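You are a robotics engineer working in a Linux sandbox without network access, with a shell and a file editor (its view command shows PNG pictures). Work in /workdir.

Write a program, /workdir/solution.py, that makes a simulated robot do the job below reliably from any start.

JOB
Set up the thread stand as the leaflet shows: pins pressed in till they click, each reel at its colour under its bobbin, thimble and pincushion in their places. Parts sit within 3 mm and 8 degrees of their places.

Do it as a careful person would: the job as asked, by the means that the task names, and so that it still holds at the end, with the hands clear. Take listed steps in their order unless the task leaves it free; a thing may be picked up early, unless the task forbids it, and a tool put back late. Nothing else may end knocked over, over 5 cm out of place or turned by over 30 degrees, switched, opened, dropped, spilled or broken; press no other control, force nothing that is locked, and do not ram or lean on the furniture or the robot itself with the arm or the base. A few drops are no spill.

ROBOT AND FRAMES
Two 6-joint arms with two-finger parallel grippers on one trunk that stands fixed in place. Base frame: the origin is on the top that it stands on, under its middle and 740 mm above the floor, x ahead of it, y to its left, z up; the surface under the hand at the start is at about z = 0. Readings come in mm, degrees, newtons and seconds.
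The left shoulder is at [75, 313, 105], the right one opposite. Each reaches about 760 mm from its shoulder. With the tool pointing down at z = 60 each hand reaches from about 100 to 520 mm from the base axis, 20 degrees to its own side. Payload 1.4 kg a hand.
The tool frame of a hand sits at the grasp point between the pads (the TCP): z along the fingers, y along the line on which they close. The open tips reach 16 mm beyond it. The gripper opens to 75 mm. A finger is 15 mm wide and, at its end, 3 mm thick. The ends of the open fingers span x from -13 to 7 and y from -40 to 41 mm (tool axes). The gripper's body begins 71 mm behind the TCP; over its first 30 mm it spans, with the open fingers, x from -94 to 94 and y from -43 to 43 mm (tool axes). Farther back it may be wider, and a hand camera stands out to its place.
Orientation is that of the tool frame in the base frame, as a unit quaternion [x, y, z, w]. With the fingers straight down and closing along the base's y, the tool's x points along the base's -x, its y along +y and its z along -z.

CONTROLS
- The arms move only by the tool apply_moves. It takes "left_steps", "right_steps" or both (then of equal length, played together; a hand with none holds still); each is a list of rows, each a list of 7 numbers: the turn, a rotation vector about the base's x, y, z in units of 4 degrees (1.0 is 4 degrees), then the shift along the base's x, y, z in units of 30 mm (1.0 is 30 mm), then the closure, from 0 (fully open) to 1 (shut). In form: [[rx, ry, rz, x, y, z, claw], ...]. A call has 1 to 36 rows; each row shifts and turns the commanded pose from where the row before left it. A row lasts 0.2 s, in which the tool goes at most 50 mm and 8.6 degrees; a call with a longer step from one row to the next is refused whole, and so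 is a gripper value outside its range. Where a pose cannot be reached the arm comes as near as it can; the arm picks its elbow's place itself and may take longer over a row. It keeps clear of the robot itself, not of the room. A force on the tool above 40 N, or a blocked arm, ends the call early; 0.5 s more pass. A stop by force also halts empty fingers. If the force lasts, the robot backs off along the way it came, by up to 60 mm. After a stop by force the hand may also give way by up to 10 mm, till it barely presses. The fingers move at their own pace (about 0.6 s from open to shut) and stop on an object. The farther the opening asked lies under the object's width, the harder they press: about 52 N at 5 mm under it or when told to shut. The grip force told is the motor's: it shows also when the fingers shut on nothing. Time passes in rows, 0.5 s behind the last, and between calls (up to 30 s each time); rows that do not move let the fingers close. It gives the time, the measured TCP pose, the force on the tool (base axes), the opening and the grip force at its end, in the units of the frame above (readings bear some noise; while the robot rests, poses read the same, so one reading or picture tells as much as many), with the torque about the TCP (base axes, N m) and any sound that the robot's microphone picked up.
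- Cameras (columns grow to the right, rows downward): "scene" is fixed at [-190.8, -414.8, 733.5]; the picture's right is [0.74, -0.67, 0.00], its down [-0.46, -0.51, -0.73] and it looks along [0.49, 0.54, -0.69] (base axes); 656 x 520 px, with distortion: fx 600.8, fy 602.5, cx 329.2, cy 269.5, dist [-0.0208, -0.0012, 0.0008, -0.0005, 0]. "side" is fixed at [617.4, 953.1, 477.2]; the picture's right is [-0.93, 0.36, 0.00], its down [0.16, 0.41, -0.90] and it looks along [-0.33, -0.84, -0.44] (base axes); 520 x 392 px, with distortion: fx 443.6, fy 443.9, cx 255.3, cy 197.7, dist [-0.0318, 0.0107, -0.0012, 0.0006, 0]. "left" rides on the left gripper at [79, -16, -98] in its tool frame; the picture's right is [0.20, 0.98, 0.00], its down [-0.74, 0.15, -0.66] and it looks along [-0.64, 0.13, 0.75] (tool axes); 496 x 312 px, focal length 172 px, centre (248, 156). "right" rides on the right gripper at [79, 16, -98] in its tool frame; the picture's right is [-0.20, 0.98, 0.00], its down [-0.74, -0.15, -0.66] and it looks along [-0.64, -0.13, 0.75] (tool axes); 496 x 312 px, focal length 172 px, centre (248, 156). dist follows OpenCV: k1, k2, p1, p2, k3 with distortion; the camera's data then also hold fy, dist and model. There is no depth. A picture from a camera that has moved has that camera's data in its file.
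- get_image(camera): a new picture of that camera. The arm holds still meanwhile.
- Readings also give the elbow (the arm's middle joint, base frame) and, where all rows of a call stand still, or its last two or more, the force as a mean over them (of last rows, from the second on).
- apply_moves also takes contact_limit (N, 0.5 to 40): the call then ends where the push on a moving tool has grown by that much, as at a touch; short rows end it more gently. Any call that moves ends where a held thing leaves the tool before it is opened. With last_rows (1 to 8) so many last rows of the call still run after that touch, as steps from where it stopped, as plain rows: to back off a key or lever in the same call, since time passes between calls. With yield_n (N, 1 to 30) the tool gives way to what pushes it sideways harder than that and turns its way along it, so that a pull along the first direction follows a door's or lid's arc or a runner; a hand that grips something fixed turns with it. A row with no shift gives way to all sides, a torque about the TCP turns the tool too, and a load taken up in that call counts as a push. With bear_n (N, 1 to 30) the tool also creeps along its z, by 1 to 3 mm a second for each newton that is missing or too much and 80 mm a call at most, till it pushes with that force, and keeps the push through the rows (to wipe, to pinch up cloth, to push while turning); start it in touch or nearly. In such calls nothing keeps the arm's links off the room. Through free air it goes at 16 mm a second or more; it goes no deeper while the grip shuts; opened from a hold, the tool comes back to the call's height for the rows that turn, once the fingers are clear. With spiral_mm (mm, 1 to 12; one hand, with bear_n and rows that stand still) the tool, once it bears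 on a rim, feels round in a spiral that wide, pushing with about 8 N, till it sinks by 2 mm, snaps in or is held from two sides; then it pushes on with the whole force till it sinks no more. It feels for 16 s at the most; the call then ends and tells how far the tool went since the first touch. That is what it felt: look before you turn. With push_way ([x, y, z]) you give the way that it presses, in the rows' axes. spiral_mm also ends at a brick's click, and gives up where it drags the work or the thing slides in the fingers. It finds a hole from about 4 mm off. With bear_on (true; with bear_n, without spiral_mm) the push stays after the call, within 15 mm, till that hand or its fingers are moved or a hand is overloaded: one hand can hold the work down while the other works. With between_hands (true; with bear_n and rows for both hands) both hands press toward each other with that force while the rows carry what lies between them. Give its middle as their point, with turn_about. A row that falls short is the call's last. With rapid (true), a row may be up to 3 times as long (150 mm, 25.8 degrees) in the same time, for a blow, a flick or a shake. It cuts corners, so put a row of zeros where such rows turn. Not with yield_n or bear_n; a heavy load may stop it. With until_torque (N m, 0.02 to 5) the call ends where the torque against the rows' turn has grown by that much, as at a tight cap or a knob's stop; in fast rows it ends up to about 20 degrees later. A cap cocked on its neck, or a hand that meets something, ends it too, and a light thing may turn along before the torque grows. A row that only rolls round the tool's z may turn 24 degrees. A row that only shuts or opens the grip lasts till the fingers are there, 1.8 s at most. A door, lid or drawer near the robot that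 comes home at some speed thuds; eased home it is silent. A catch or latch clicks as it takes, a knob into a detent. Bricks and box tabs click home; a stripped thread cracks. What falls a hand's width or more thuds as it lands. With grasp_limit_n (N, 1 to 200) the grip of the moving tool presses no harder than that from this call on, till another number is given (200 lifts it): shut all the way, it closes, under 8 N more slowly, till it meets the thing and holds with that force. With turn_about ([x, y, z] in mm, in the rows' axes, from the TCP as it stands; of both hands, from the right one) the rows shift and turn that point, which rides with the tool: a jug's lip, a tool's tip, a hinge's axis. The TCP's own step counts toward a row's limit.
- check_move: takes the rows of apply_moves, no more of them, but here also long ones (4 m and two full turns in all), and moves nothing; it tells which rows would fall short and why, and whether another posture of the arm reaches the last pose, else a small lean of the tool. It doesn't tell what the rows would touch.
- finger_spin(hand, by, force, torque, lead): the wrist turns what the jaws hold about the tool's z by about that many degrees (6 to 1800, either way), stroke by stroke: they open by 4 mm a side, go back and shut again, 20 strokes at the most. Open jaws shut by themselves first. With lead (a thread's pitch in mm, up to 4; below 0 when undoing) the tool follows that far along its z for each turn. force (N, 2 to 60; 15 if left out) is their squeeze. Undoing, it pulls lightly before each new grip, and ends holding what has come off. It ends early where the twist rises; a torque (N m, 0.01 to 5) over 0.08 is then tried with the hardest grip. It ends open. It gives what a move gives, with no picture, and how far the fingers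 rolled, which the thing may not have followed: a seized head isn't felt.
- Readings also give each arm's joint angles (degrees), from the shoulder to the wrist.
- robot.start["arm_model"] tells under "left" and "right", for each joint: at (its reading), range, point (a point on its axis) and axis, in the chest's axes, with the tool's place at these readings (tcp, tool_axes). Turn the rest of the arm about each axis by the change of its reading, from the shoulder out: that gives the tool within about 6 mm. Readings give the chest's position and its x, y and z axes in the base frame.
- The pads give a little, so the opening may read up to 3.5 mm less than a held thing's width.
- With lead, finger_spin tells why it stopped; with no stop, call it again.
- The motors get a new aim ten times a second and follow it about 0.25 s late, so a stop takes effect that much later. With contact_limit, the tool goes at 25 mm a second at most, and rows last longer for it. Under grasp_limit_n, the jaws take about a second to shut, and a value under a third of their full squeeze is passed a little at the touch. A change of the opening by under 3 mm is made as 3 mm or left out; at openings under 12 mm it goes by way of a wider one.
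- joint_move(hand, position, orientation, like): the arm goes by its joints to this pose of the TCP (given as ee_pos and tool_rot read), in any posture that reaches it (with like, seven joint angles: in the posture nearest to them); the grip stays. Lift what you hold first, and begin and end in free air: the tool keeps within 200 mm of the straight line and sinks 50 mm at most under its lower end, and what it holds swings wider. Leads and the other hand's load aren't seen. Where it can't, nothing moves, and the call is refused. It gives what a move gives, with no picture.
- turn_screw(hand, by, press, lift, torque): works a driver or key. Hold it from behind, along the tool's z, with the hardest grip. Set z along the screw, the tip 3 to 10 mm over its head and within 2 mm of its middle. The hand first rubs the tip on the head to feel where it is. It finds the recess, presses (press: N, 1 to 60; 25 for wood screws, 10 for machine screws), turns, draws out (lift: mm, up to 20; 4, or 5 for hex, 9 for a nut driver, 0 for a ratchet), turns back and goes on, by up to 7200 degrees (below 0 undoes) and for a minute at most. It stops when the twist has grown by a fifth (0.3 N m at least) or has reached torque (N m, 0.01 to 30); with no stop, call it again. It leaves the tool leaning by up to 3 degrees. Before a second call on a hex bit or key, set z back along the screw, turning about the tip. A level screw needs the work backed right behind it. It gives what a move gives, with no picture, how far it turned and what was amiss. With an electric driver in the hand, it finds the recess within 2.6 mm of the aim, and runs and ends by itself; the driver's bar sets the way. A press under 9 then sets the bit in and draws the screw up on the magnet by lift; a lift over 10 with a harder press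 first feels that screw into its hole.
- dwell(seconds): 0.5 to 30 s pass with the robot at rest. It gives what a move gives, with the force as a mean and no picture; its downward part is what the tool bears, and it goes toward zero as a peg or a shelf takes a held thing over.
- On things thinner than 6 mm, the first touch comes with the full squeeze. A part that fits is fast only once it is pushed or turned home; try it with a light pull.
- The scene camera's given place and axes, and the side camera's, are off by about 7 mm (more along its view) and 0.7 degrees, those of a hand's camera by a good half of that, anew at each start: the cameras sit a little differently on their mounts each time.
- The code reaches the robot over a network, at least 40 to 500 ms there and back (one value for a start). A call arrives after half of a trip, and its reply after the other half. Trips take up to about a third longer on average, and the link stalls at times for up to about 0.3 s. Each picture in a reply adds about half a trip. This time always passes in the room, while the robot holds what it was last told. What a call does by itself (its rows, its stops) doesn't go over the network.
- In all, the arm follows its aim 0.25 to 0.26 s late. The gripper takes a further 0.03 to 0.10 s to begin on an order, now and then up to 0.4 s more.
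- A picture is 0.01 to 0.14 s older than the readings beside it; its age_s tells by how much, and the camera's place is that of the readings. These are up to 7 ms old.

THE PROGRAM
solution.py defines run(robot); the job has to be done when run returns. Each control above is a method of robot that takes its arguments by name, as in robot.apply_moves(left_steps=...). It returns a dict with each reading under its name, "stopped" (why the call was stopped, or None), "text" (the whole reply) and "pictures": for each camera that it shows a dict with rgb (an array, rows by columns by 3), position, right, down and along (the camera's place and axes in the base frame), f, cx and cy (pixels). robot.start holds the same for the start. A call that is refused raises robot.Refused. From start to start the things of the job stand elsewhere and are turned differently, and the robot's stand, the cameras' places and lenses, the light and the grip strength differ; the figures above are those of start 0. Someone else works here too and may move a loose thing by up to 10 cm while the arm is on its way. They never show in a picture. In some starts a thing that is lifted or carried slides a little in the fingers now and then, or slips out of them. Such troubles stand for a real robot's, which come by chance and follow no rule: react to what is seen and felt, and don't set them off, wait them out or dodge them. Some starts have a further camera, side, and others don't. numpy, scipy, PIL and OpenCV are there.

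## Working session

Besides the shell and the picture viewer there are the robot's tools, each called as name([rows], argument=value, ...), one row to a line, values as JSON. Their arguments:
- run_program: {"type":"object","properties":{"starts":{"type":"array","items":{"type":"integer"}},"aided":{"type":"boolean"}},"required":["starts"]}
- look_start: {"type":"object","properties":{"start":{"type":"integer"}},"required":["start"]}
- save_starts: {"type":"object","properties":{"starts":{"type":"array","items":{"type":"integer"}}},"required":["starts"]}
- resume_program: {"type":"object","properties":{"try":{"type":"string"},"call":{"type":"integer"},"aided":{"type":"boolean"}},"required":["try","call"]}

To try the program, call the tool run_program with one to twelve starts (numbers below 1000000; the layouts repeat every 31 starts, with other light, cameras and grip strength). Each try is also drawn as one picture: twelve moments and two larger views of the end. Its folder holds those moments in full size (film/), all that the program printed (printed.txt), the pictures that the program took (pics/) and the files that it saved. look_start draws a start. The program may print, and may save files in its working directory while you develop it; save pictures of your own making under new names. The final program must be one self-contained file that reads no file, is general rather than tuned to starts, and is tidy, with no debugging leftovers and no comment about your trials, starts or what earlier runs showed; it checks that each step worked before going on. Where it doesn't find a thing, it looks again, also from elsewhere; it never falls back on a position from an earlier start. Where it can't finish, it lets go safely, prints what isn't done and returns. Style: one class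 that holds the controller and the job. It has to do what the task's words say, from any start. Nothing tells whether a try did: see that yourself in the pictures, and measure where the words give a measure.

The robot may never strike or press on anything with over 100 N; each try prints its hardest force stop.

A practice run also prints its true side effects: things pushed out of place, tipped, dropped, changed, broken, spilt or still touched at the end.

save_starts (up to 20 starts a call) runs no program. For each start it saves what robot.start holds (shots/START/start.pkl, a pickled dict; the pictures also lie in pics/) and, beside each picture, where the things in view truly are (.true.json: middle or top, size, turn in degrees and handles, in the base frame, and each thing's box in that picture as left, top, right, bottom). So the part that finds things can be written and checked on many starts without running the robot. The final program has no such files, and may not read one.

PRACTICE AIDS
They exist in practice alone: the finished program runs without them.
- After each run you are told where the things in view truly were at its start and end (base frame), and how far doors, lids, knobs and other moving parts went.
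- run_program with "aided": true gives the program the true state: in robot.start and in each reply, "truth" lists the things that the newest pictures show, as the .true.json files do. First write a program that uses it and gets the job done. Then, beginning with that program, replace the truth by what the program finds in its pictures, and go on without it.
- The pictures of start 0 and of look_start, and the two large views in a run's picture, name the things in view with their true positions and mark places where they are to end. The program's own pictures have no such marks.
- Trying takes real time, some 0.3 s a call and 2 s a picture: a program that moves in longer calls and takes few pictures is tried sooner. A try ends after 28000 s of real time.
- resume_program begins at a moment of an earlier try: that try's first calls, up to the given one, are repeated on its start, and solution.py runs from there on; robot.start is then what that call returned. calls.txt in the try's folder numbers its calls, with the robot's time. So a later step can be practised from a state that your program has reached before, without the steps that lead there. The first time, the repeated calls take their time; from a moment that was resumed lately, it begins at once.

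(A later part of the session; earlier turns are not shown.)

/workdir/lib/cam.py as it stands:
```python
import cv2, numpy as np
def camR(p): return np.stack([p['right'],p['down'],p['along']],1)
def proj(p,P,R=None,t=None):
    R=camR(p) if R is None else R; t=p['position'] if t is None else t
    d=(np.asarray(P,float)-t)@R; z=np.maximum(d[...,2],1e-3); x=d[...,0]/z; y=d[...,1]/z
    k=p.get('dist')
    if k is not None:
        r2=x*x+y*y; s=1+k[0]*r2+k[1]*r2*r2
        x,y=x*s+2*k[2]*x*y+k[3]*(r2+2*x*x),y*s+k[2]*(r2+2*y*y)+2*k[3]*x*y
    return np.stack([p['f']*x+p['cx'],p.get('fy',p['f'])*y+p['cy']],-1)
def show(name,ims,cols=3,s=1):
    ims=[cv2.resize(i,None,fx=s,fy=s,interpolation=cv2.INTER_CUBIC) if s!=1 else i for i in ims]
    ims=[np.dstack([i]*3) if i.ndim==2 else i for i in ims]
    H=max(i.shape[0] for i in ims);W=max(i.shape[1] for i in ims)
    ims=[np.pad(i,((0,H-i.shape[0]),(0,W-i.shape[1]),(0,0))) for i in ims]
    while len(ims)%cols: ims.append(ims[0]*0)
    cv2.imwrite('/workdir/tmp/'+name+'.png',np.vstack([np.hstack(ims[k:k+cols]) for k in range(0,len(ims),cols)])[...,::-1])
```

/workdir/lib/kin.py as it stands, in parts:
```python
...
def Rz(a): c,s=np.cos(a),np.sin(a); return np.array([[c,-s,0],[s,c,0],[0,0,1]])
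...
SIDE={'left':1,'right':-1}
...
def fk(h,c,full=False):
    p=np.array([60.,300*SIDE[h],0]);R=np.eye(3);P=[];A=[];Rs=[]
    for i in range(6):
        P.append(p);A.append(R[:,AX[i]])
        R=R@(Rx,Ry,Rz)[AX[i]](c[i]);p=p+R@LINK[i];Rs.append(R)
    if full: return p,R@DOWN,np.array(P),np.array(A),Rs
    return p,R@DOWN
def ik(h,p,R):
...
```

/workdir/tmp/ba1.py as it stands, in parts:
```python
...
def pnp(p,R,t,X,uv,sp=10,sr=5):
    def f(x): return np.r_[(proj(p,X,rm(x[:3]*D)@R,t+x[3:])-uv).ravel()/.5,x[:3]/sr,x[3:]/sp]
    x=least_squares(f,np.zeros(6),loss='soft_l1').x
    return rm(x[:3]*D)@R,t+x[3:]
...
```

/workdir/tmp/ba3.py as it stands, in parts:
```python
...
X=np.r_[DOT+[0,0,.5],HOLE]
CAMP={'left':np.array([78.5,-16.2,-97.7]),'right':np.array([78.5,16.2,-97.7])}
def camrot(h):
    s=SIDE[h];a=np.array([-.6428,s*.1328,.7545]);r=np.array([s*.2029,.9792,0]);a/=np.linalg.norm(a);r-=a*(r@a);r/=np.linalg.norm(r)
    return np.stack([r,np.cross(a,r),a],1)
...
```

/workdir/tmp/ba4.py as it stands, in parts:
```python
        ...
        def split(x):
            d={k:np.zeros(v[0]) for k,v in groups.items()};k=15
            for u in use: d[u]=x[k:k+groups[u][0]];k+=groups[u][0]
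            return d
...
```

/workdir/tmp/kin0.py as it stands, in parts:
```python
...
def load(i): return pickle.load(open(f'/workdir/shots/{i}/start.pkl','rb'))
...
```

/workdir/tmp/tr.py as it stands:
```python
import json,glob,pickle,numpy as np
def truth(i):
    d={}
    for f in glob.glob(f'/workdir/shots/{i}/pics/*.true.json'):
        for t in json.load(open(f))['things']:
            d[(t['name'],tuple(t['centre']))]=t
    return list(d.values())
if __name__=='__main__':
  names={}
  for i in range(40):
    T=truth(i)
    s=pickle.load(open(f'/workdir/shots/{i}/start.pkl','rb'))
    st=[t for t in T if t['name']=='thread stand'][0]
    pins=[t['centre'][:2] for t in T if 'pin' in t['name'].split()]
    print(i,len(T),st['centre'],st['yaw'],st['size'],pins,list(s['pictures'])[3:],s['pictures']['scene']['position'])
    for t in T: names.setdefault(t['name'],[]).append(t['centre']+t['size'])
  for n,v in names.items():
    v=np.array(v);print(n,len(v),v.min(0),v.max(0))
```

View /workdir/tmp/a.png

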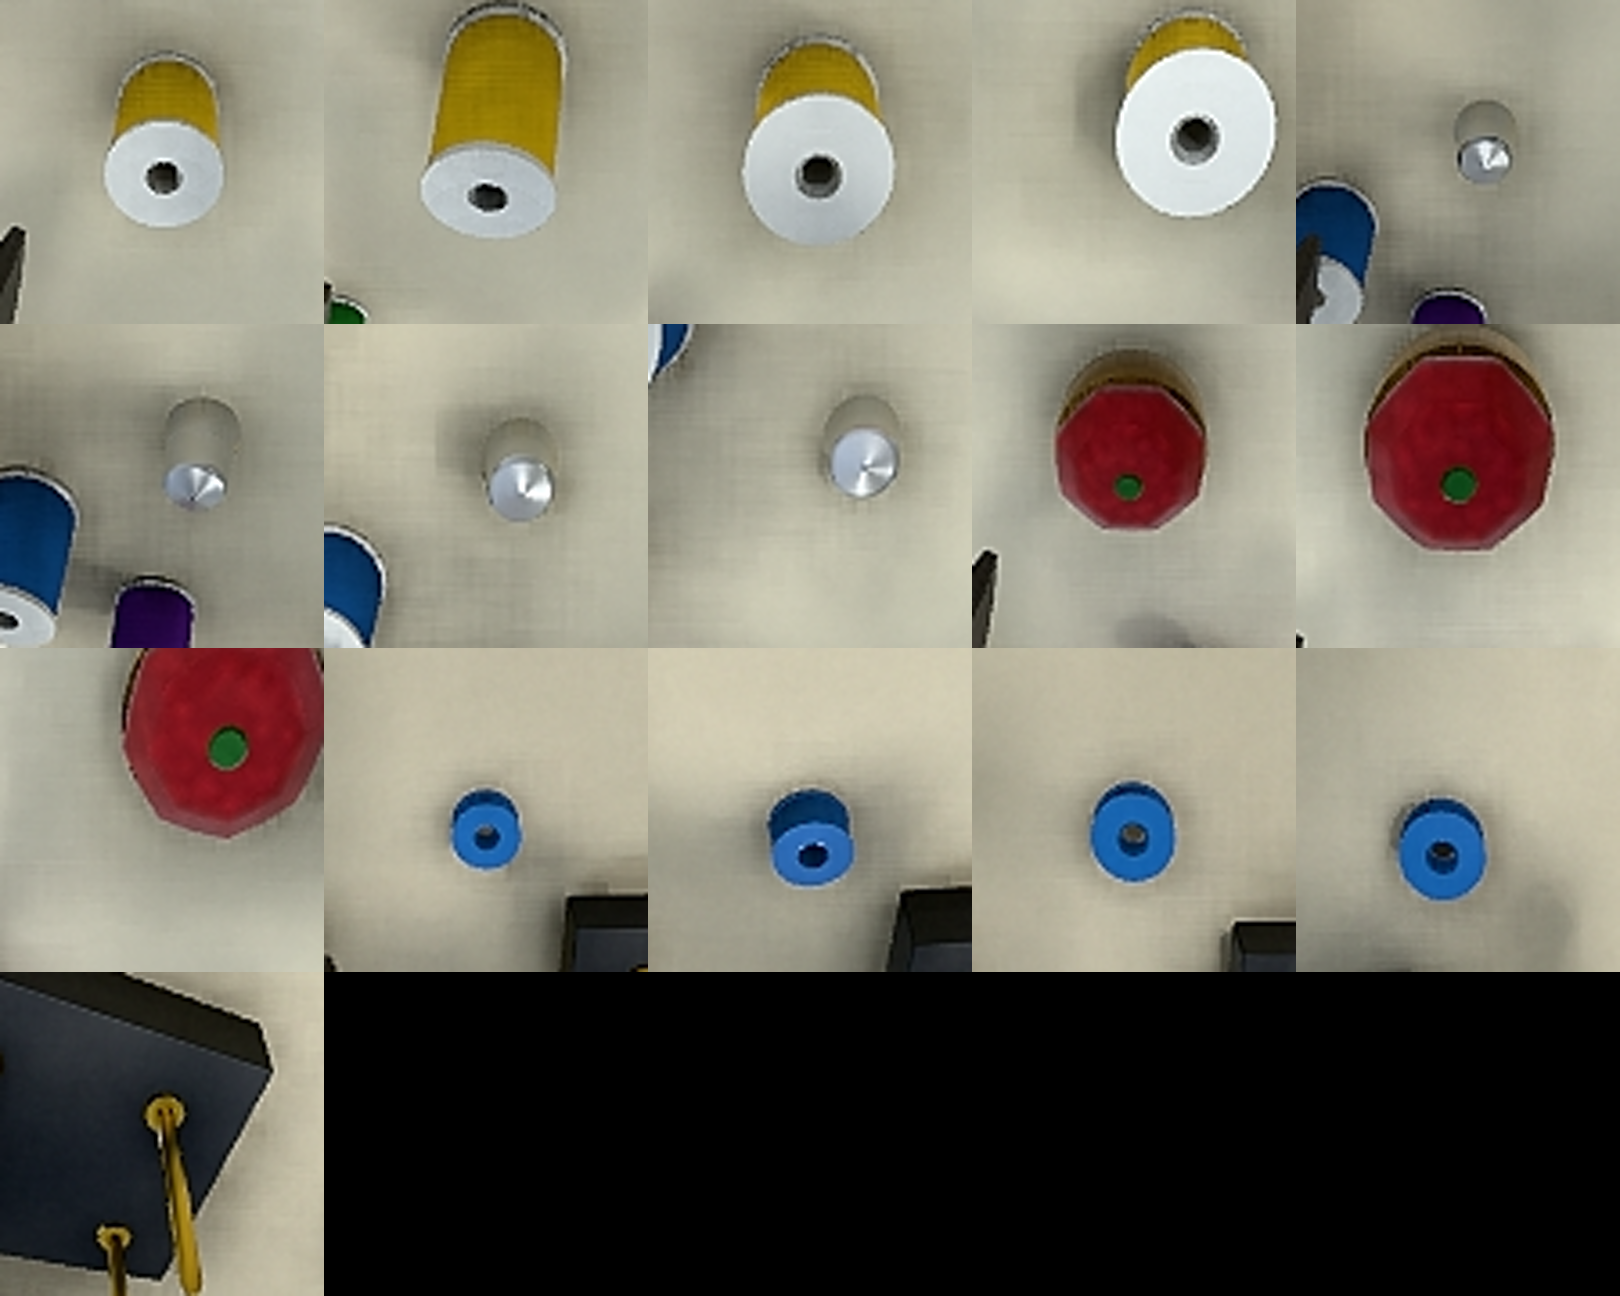

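```bash
cd /workdir/tmp; cat > ft.py <<'E'
from ba3 import CAMP,camrot,P
from kin import *
from cam import *
np.set_printoptions(precision=2,suppress=True,linewidth=160)
def tips(rgb,h,gap,dt=np.zeros(3)):
    "camera shift from the two finger ends"
    g=rgb.astype(np.float32).mean(-1);Rc=camrot(h)
    for it in range(4):
        uvs=[];X=[]
        for s in(-1,1):
            tip=np.array([7,s*(gap/2+1.5),16.]);half=14 if it==0 else 7
            z,y=np.mgrid[half:-half-.01:-.25,-half:half+.01:.25]
            G=tip+np.stack([0*y,y,z],-1);uv=proj(P,G,Rc,CAMP[h]+dt).astype(np.float32)
            im=cv2.remap(g,uv[...,0],uv[...,1],cv2.INTER_LINEAR)
            bg=np.percentile(im,70);fg=np.percentile(im,2)
            a=np.clip((bg-im)/(bg-fg),0,1)
            n,l,st,_=cv2.connectedComponentsWithStats((a>.5).astype(np.uint8))
            k=np.argmax([(l[-1]==j).sum() if j else -1 for j in range(n)])
            m=cv2.dilate((l==k).astype(np.uint8),np.ones((9,9),np.uint8))
            a=np.clip((a-.15)/.7,0,1)*m
            w=a.sum(1)*.25;i=np.argmax(w>1.2)
            zt=np.interp(1.2,w[i-1:i+1],z[i-1:i+1,0])
            sel=(z>zt-3)
            yt=(a*y*sel).sum()/(a*sel).sum()
            uvs.append(proj(P,tip+[0,yt,zt],Rc,CAMP[h]+dt));X.append(tip)
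        from scipy.optimize import least_squares
        r=least_squares(lambda d:(proj(P,np.array(X),Rc,CAMP[h]+d)-uvs).ravel(),dt);dt=r.x
    return dt,np.abs(r.fun).max()
if __name__=='__main__':
    L=pickle.load(open('/workdir/runs/005_start6/log.pkl','rb'))
    ims=[]
    for e in L['pics']:
        if e['gap']>10: print(e['h'],e['gap'],*tips(e['pic']['rgb'],e['h'],e['gap']))
    for h in SIDE:
        A=[]
        for i in range(40):
            s=pickle.load(open(f'/workdir/shots/{i}/start.pkl','rb'))
            try: d,r=tips(s['pictures'][h]['rgb'],h,75);A.append([*d,r])
            except Exception as ex: pass
        A=np.array(A);A=A[(A[:,3]<.6)&(np.abs(A[:,:3]).max(1)<20)];print(h,len(A),A.mean(0),A.std(0),np.abs(A).max(0))
        e=[e for e in L['pics'] if e['h']==h][0];dt=tips(e['pic']['rgb'],h,75)[0]
        z,y=np.mgrid[25:-75:-.25,-90:90:.25];uv=proj(P,np.stack([0*y+7,y,z],-1),camrot(h),CAMP[h]+dt).astype(np.float32)
        im=cv2.remap(e['pic']['rgb'],uv[...,0],uv[...,1],cv2.INTER_CUBIC);im=(255*(im/255.)**.5).astype(np.uint8)
        for a in range(-80,90,10):
            for b in range(-70,30,10): cv2.circle(im,(int((a+90)*4),int((25-b)*4)),1,(255,0,0) if b else (0,255,0),-1)
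        ims.append(im)
    show('a',ims,2)
E
python3 ft.py
```

```text
left 75.0 [-1.4   0.19  2.33] 0.1446365079707448
left 60.0 [-1.51  0.24  2.61] 0.07841859000518525
left 45.0 [-1.56  0.26  2.68] 0.024168661917741474
left 30.0 [-1.81  0.3   3.19] 0.07020743087954884
left 15.0 [-1.86  0.27  3.25] 0.031736569132561954
left 75.0 [-1.37  0.17  2.29] 0.13374176556530415
right 75.0 [ 2.86 -1.68 -2.62] 0.29330451620404574
right 60.0 [ 2.77 -1.67 -2.59] 0.13665972496013978
right 45.0 [ 2.77 -1.68 -2.47] 0.21856192032964827
right 30.0 [ 2.42 -1.78 -1.93] 0.10012610531211408
right 15.0 [ 2.07 -1.74 -1.48] 0.06670093799064603
right 75.0 [ 2.83 -1.66 -2.59] 0.2995772416586817
left 37 [ 0.92 -0.35  0.59  0.15] [3.43 2.59 3.86 0.11] [7.27 6.84 7.8  0.47]
right 27 [ 1.72 -0.22 -0.4   0.14] [3.71 2.07 3.65 0.11] [8.26 4.32 7.49 0.51]
```

View /workdir/tmp/a.png

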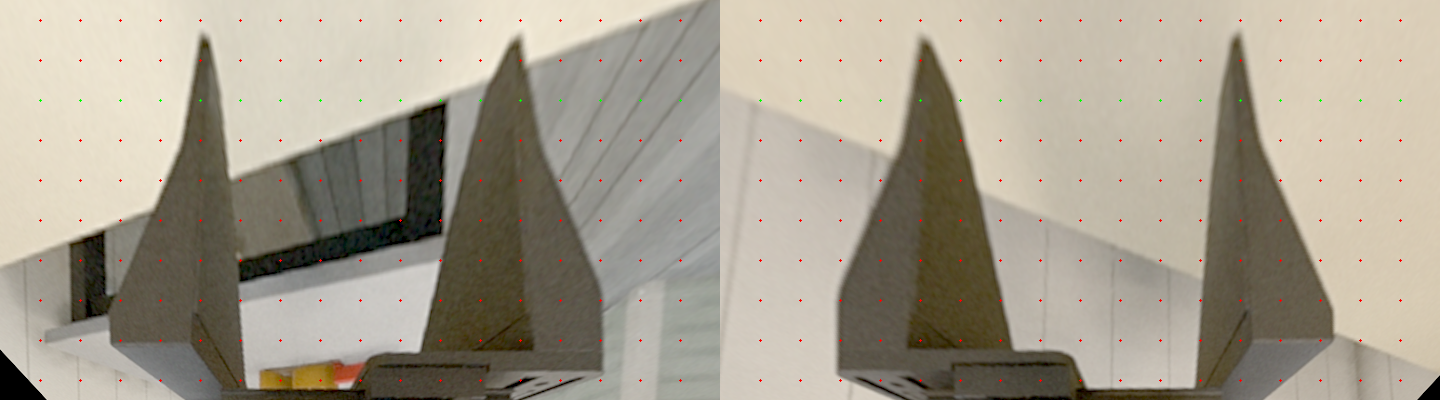

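```bash
cd /workdir/tmp
cat > sc.py <<'E'
import sys;sys.path[:0]=['/workdir/lib','/workdir/tmp']
from kin import *
import re
from scipy.optimize import least_squares
np.set_printoptions(precision=1,suppress=True,linewidth=160)
L=pickle.load(open('/workdir/runs/009_start4/log.pkl','rb'))['probe']
def box(x,y,z,s=6):
    g=np.meshgrid(*[np.linspace(a,b,int(np.ceil((b-a)/s))+1) for a,b in(x,y,z)],indexing='ij')
    m=np.zeros(g[0].shape,bool);m[[0,-1]]=1;m[:,[0,-1]]=1;m[:,:,[0,-1]]=1
    return np.stack([a[m] for a in g],-1)
def parts(gap):
    F=[]
    for z in np.arange(16,-61,-6.):
        xr=np.interp(-z,[-16,28,45],[-13,-58,-95]);t=np.interp(-z,[-16,10,50],[3,7.5,24.5])
        for s in(-1,1): F.append(box((xr,7),(gap/2,gap/2+t),(z,z),8)*[1,s,1])
    a=np.linspace(0,6.28,20)
    cyl=np.concatenate([np.c_[-44+30*np.cos(a),30*np.sin(a),0*a+z] for z in range(-200,-80,10)])
    return dict(f=np.concatenate(F),body=box((-90,0),(-48,48),(-88,-62),10),cyl=cyl,cam=box((66,94),(-34,2),(-114,-86),9))
Dt=[];kinds={}
for i,e in enumerate(L):
    m=re.search(r'row (\d)[\d, ]* \(row \d: (.*?); short by ([\d.]+) mm',e['text'])
    k=(m[1],m[2]) if m else None;kinds[k]=kinds.get(k,0)+1
    if m and m[1]=='5' and 'body' in m[2]:
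        u=(e['A']-e['B']);u/=np.linalg.norm(u);p=e['B']+u*float(m[3])
        Dt.append((i%2,p,e['R'],parts(75*(1-e['g'])),e['g']))
print(kinds)
def cyl(Q,c,r,h):
    a=np.hypot(*(Q[:,:2]-c).T)-r;b=Q[:,2]-h
    return np.hypot(np.maximum(a,0),np.maximum(b,0))+np.minimum(np.maximum(a,b),0)
def cap(Q,a,b,r):
    d=b-a;t=np.clip((Q-a)@d/(d@d),0,1);return np.linalg.norm(Q-a-t[:,None]*d,axis=1)-r
for use in (['f','body','cyl','cam'],['f','body','cyl']):
  for mast in(1,0):
    S=[d for d in Dt if d[0]==mast];Q=[np.concatenate([d[3][k] for k in use])@d[2].T+d[1] for d in S]
    if mast:
        def f(x): return np.array([min(cyl(q,[x[0],0],x[1],x[2]).min(),cap(q,np.array([x[3],0,60]),np.array([x[4],0,400]),x[5]).min()) for q in Q])
        x0=[0,60,60,0,-100,40]
    else:
        J=[fk('left',ik('left',d[1],d[2]),True)[2] for d in S]
        def f(x): return np.array([min(cyl(q,[60,300],x[0],x[1]).min(),cap(q,j[1],j[2],x[2]).min(),cap(q,j[1],j[1]+.1,x[3]).min()) for q,j in zip(Q,J)])
        x0=[55,70,40,50]
    r=least_squares(f,x0,loss='soft_l1',f_scale=3,diff_step=.01)
    print(use,mast,len(S),r.x,np.percentile(r.fun,[1,5,25,50,75,95,99]))
E
python3 sc.py
```

```text
{('5', "the arm would meet the robot's body"): 452, ('3', "the arm would meet the robot's body"): 92, ('4', "the arm would meet the robot's body"): 94, ('5', 'joint 4 at its end (1 is at the shoulder)'): 43, None: 8, ('4', 'the arm would meet the other arm'): 7, ('5', 'joint 6 at its end (1 is at the shoulder)'): 4}
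['f', 'body', 'cyl', 'cam'] 1 172 [ -2.   55.7  74.9  -1.8 -47.6  16.5] [-14.9 -11.   -5.   -1.1   6.4  16.4  33.5]
['f', 'body', 'cyl', 'cam'] 0 280 [53.9 70.  28.8 57.4] [-21.9 -15.8  -7.9  -0.3   7.2  37.1  47.1]
['f', 'body', 'cyl'] 1 172 [  9.7  49.4  72.4 -54.7 -15.6  35.4] [-21.  -16.   -7.   -0.2   5.7  26.8  60.8]
['f', 'body', 'cyl'] 0 280 [249.3   4.9  40.   58.8] [-13.2 -10.2  -4.3  -0.1   5.6  29.   68.4]
```

```bash
cd /workdir/tmp; cat > sc2.py <<'E'
exec(open('sc.py').read().split("for use in")[0])
import cv2
from cam import show
# plot all boundary clouds: the empty core is the keep-out body
ims=[]
for mast in (1,0):
  c=np.array([0,0]) if mast else np.array([60,300])
  Q=np.concatenate([np.concatenate([np.c_[d[3][k]@d[2].T+d[1],np.full(len(d[3][k]),i)] for i,k in enumerate(('f','body','cyl','cam'))]) for d in Dt if d[0]==mast])
  for z0,z1 in((0,20),(30,50),(60,80),(90,110),(130,160),(190,240)):
    im=np.full((300,300,3),255,np.uint8)
    for q in Q[(Q[:,2]>z0)&(Q[:,2]<z1)]:
        cv2.circle(im,(int(150-(q[1]-c[1])*1.25),int(150-(q[0]-c[0])*1.25)),1,[(0,0,0),(0,0,255),(0,160,0),(255,0,0)][int(q[3])],-1)
    cv2.circle(im,(150,150),62,(255,0,255),1);cv2.putText(im,f'{z0}',(3,290),0,.7,(255,0,255),2)
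    ims.append(im)
show('a',ims,6)
print(np.unique([float(re.search(r'short by ([\d.]+)',e['text'])[1]) for e in L if 'row 5 (' in e['text']]))
E
python3 sc2.py
```

```text
{('5', "the arm would meet the robot's body"): 452, ('3', "the arm would meet the robot's body"): 92, ('4', "the arm would meet the robot's body"): 94, ('5', 'joint 4 at its end (1 is at the shoulder)'): 43, None: 8, ('4', 'the arm would meet the other arm'): 7, ('5', 'joint 6 at its end (1 is at the shoulder)'): 4}
[  4.   9.  10.  11.  12.  13.  14.  15.  16.  17.  18.  19.  21.  22.  23.  25.  26.  27.  28.  29.  30.  31.  32.  33.  34.  35.  36.  37.  38.  40.  41.
  42.  44.  45.  46.  47.  49.  50.  51.  52.  53.  54.  55.  56.  57.  58.  59.  60.  61.  62.  63.  64.  65.  66.  67.  68.  69.  70.  71.  72.  73.  74.
  75.  76.  77.  78.  79.  80.  81.  82.  83.  84.  85.  86.  87.  88.  89.  90.  91.  92.  93.  94.  95.  96.  97.  98.  99. 100. 101. 102. 103. 104. 105.
 106. 107. 108. 109. 110. 111. 112. 113. 114. 115. 116. 118. 120. 121. 122. 123. 125. 128. 129. 130. 132. 133. 135. 138. 141. 142. 143. 144. 145. 149. 150.
 153. 155. 156. 158. 165. 166. 168. 169. 171. 172. 174. 177. 179. 185.]
```

View /workdir/tmp/a.png

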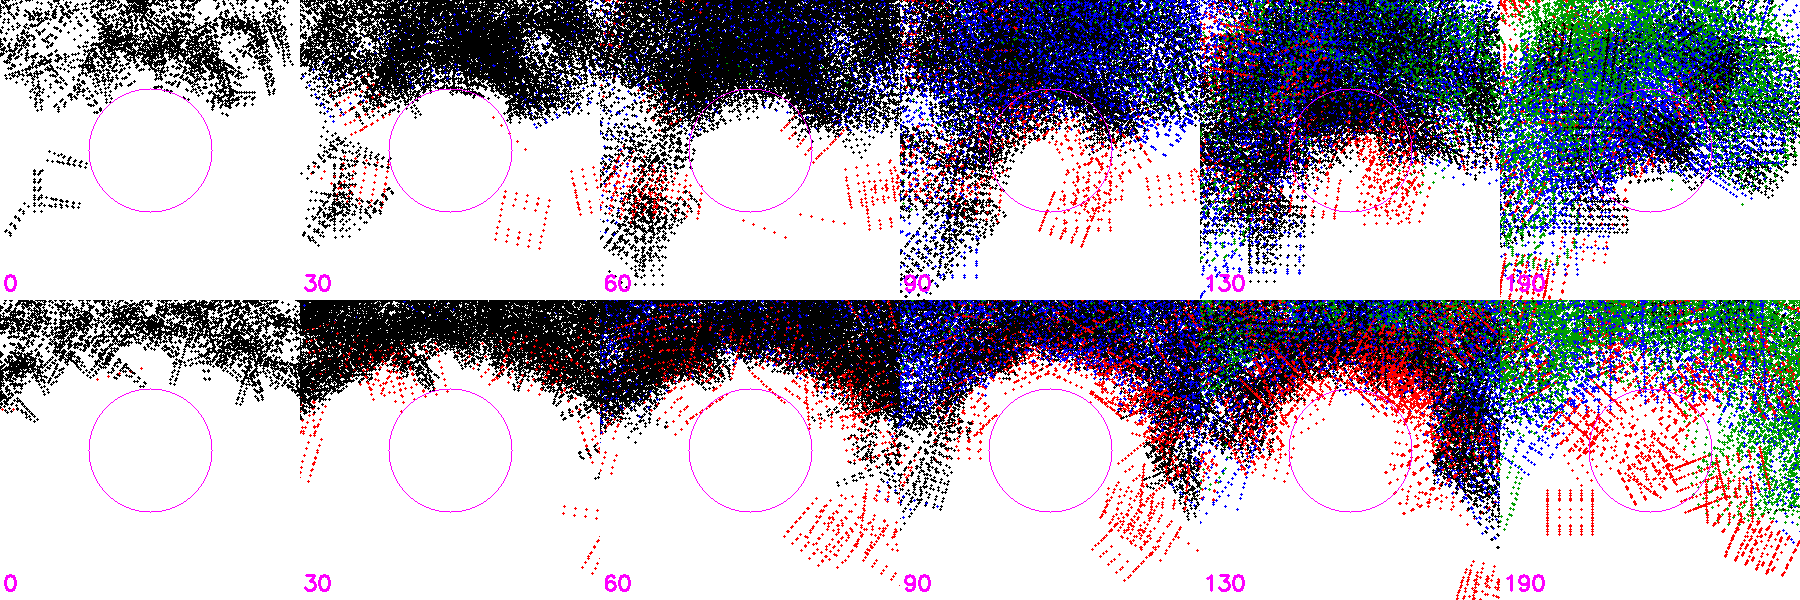

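```bash
cd /workdir/tmp
cat > col.py <<'E'
import sys;sys.path[:0]=['/workdir/lib','/workdir/tmp']
from kin import *
from cam import *
import json
np.set_printoptions(precision=2,suppress=True,linewidth=160)
def balance(p):
    g=np.mgrid[60:480:12,-600:700:12].reshape(2,-1).T;G=np.c_[g,0*g[:,0]]
    ok=(G-p['position'])@p['along']>30;uv=np.round(proj(p,G[ok])).astype(int);H,W=p['rgb'].shape[:2]
    uv=uv[(uv>=0).all(1)&(uv<[W,H]).all(1)];c=p['rgb'][uv[:,1],uv[:,0]].astype(float)
    s=1-c.min(1)/np.maximum(c.max(1),1);c=c[(s<.4)&(c.max(1)>90)]
    return np.median(c,0)
S={};thim=[];tabs=[]
for i in range(40):
    s=pickle.load(open(f'/workdir/shots/{i}/start.pkl','rb'))
    for cn,p in s['pictures'].items():
        tab=balance(p);tabs.append(tab)
        im=p['rgb'].astype(np.float32)*(np.array([200,192,168])/tab).astype(np.float32)
        hsv=cv2.cvtColor(im/255,cv2.COLOR_RGB2HSV)
        for t in json.load(open(f'/workdir/shots/{i}/pics/000_{cn}.true.json'))['things']:
            if 'box' not in t: continue
            l,tp,r,b=t['box']
            if 'thimble' in t['name'] and r-l>6:
                u,v=(l+r)//2,(tp+b)//2;thim.append(np.pad(np.clip(im,0,255).astype(np.uint8),((16,16),(16,16),(0,0)))[v:v+32,u:u+32])
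            if cn not in('scene','side') or r-l<9: continue
            q=hsv[tp:b+1,l:r+1].reshape(-1,3)
            q=q[(q[:,1]>np.percentile(q[:,1],70))&(q[:,2]>.15)]
            if len(q)<4: continue
            h=(q[:,0]+75)%360-75
            S.setdefault(t['name'],[]).append([np.median(h),np.median(q[:,1]),np.median(q[:,2])])
for n,v in S.items(): print(n.ljust(20),len(v),*np.percentile(v,[0,5,50,95,100],axis=0).T)
tabs=np.array(tabs);print(np.percentile(tabs[:,0],[0,5,50,95,100]),np.percentile(tabs[:,1:]/tabs[:,:1],[0,5,50,95,100],axis=0).T)
show('a',thim[:72],12,4)
E
python3 col.py
```

```text
thread stand         80 [32.67 33.12 35.47 37.15 38.04] [0.5  0.54 0.69 0.83 0.89] [0.31 0.39 0.49 0.65 0.71]
red cotton reel      76 [-3.13 -1.21  2.08  6.38 21.06] [0.22 0.71 0.92 0.96 0.98] [0.34 0.39 0.48 0.55 0.61]
red wound bobbin     49 [-7.2  -2.63  0.    3.71  4.28] [0.47 0.69 0.89 0.98 1.  ] [0.33 0.34 0.42 0.65 0.76]
yellow cotton reel   74 [43.21 44.33 47.06 47.98 48.53] [0.28 0.51 0.95 0.97 0.98] [0.45 0.49 0.62 0.73 0.78]
yellow wound bobbin  47 [41.55 45.23 47.14 48.68 48.94] [0.4  0.76 0.92 1.   1.  ] [0.42 0.45 0.53 0.8  0.88]
green cotton reel    71 [ 47.89 106.48 116.49 127.2  128.12] [0.21 0.53 0.75 0.83 0.89] [0.26 0.29 0.35 0.43 0.54]
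green wound bobbin   55 [107.44 110.17 121.58 129.9  134.61] [0.39 0.44 0.75 0.96 1.  ] [0.17 0.21 0.29 0.55 0.63]
blue cotton reel     73 [ 44.3   48.95 210.34 212.23 213.16] [0.11 0.21 0.86 0.92 0.96] [0.29 0.31 0.42 0.56 0.76]
blue wound bobbin    56 [210.14 210.51 211.85 215.32 219.51] [0.41 0.61 0.85 0.94 1.  ] [0.27 0.3  0.42 0.62 0.76]
purple cotton reel   77 [-28.53  44.12 272.99 276.24 279.25] [0.17 0.39 0.8  0.89 0.93] [0.23 0.27 0.35 0.44 0.66]
purple wound bobbin  53 [263.93 265.23 269.09 273.26 276.35] [0.27 0.45 0.77 0.91 0.93] [0.21 0.25 0.34 0.62 0.83]
pink cotton reel     70 [-25.49 -23.86 -20.69 -11.07   2.46] [0.23 0.37 0.58 0.68 0.74] [0.42 0.48 0.62 0.71 0.75]
pink wound bobbin    54 [-29.54 -27.48 -23.57  -3.68  32.18] [0.42 0.46 0.63 0.74 0.84] [0.33 0.38 0.47 0.79 0.86]
red pincushion       70 [-3.28 -2.62  2.12 30.38 37.81] [0.49 0.77 0.85 0.93 0.95] [0.27 0.34 0.44 0.61 0.66]
brass reel pin       16 [41.63 41.93 44.14 44.95 45.43] [0.56 0.61 0.74 0.76 0.77] [0.27 0.32 0.43 0.48 0.49]
steel thimble        50 [ 35.35  41.23  45.15  47.56 216.84] [0.16 0.17 0.19 0.26 0.43] [0.25 0.43 0.53 0.66 0.75]
[142.   152.95 189.5  221.15 254.  ] [[0.86 0.89 0.95 1.01 1.06]
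 [0.68 0.72 0.82 0.91 1.01]]
```

View /workdir/tmp/a.png

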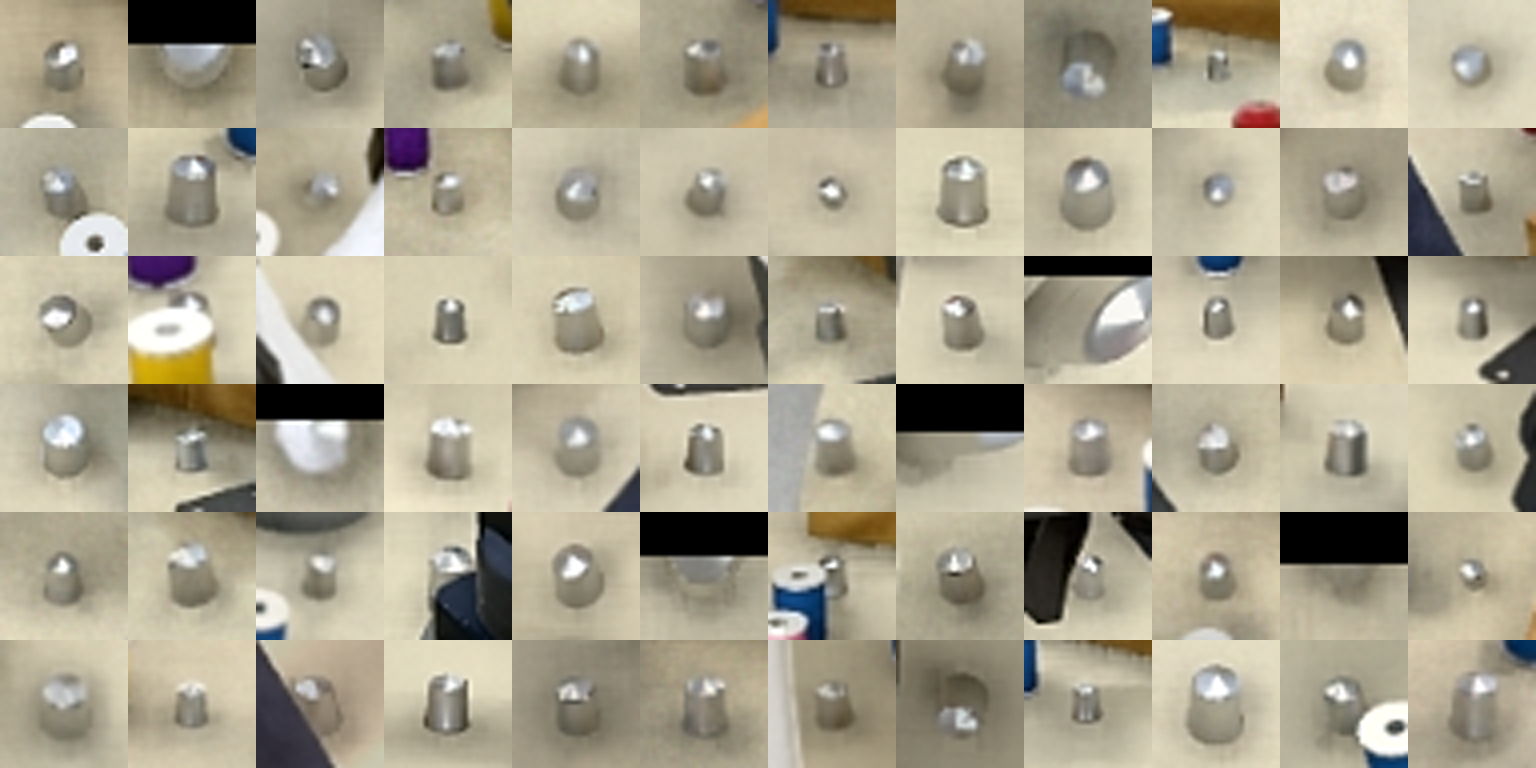

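```bash
cd /workdir/tmp
cat > geo.py <<'E'
from ba3 import *
from tr import truth
# true camera poses from the stand marks give metric views of holder and leaflet
logs={r:pickle.load(open(f'/workdir/runs/{r}/log.pkl','rb')) for r in ('004_start16','004_start4')}
def view(o):
    e=[e for e in logs[o['run']]['log'] if e['r']['time_s']==o['r']['time_s']][0]
    R,t=pnp(P,o['R'],o['t'],X[list(o['o'])],np.array(list(o['o'].values())))
    return e['pic']['rgb'],o['Rs']@R,o['Rs']@t+o['ts'],R,t
def rect(rgb,R,t,G):
    uv=proj(P,G,R,t).astype(np.float32);return cv2.remap(rgb,uv[...,0],uv[...,1],cv2.INTER_CUBIC)
V=[view(o) for o in obs if o['run'] in logs and len(o['o'])>=10]
pickle.dump([(o['run'],)+view(o) for o in obs if o['run'] in logs and len(o['o'])>=9],open('views.pkl','wb'))
def grid(im,x0,y1,s,st=10):
    im=im.copy()
    for a in np.arange(-300,300,st):
        for b in np.arange(-300,300,st): cv2.circle(im,(int(round((a-x0)/s)),int(round((y1-b)/s))),1 if a%50 or b%50 else 2,(0,255,255),-1)
    return im
ims=[]
for z,y0,y1 in((48,-10,90),(24,-90,10)):
    v,u=np.mgrid[y1:y0:-.4,-150:150:.4];G=np.stack([u,v,0*u+z],-1)
    A=[rect(a[0],a[3],a[4],G).astype(float) for a in V];A=np.array(A);A[A.sum(-1)<150]=np.nan
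    ims.append(grid(np.nan_to_num(np.nanmedian(A,0)).astype(np.uint8),-150,y1,.4))
for z in (20,22):
    v,u=np.mgrid[90:-40:-.4,-50:150:.4];G=np.stack([u,v,0*u+z],-1)@Rz(-82*D).T+[355,-27,0]
    A=np.array([rect(a[0],a[1],a[2],G) for a,o in zip(V,[o for o in obs if o['run'] in logs and len(o['o'])>=10]) if o['run']=='004_start4']).astype(float);A[A.sum(-1)==0]=np.nan
    ims.append(grid(np.nan_to_num(np.nanmedian(A,0)).astype(np.uint8),-50,90,.4))
show('a',ims,2)
E
python3 geo.py 2>/dev/null
```

```text
(no output)
```

View /workdir/tmp/a.png

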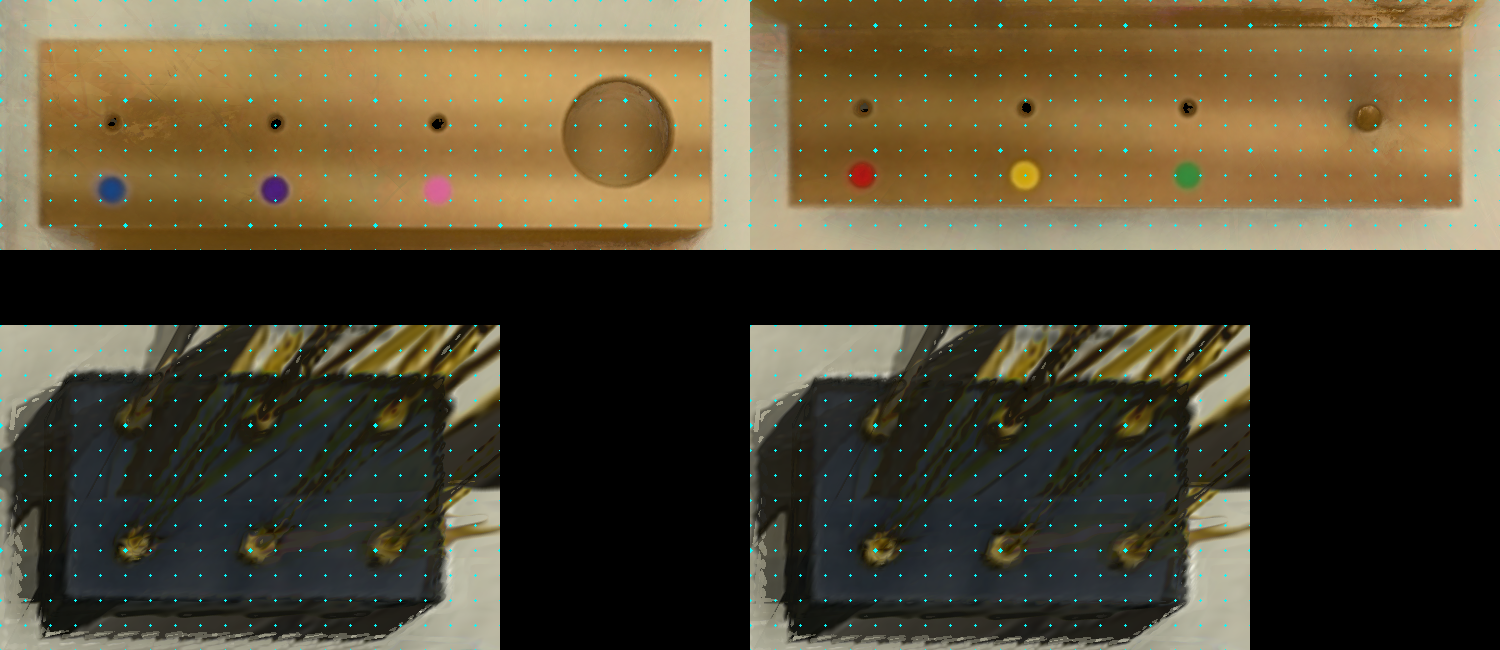

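```bash
cd /workdir/tmp
cat > leaf.py <<'E'
import sys;sys.path[:0]=['/workdir/lib','/workdir/tmp']
from kin import *
from cam import *
from scipy.optimize import least_squares
np.set_printoptions(precision=1,suppress=True,linewidth=160)
ims=[]
for i,uv in ((0,[(390.3,32.5),(595.6,103),(515.5,269.5),(339,177)]),(9,[(76,163),(290,71),(332,212),(154,306)]),(17,None)):
    if not uv: continue
    p=pickle.load(open(f'/workdir/shots/{i}/start.pkl','rb'))['pictures']['scene']
    def pts(x,a,b): return np.stack([b*np.sin(x[5]*D),-a,b*np.cos(x[5]*D)],-1)@Rz(x[2]*D).T+[x[0],x[1],0]
    f=lambda x:(proj(p,pts(x,np.array([-.5,.5,.5,-.5])*x[3],np.array([1,1,0,0])*x[4]))-uv).ravel()
    r=least_squares(f,[500,100,0,400,300,25]);print(r.x,r.fun)
    b,a=np.mgrid[300:-10:-.5,-210:210:.5];g=proj(p,pts(r.x,a,b)).astype(np.float32)
    im=cv2.remap(p['rgb'],g[...,0],g[...,1],cv2.INTER_CUBIC)
    for a in range(-200,210,50):
        for b in range(0,300,50): cv2.circle(im,((a+210)*2,(300-b)*2),2,(0,0,255),-1)
    ims.append(im)
show('a',ims,2)
E
python3 leaf.py
```

```text
[557.4 146.    5.4 421.  303.6  28.9] [-0.  -0.2  0.1  0.2 -0.1 -0.2 -0.   0.2]
[468.1 -43.4  -8.5 416.5 304.9  27.3] [ 0.1 -0.4  0.1  0.3 -0.2 -0.4 -0.   0.4]
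```

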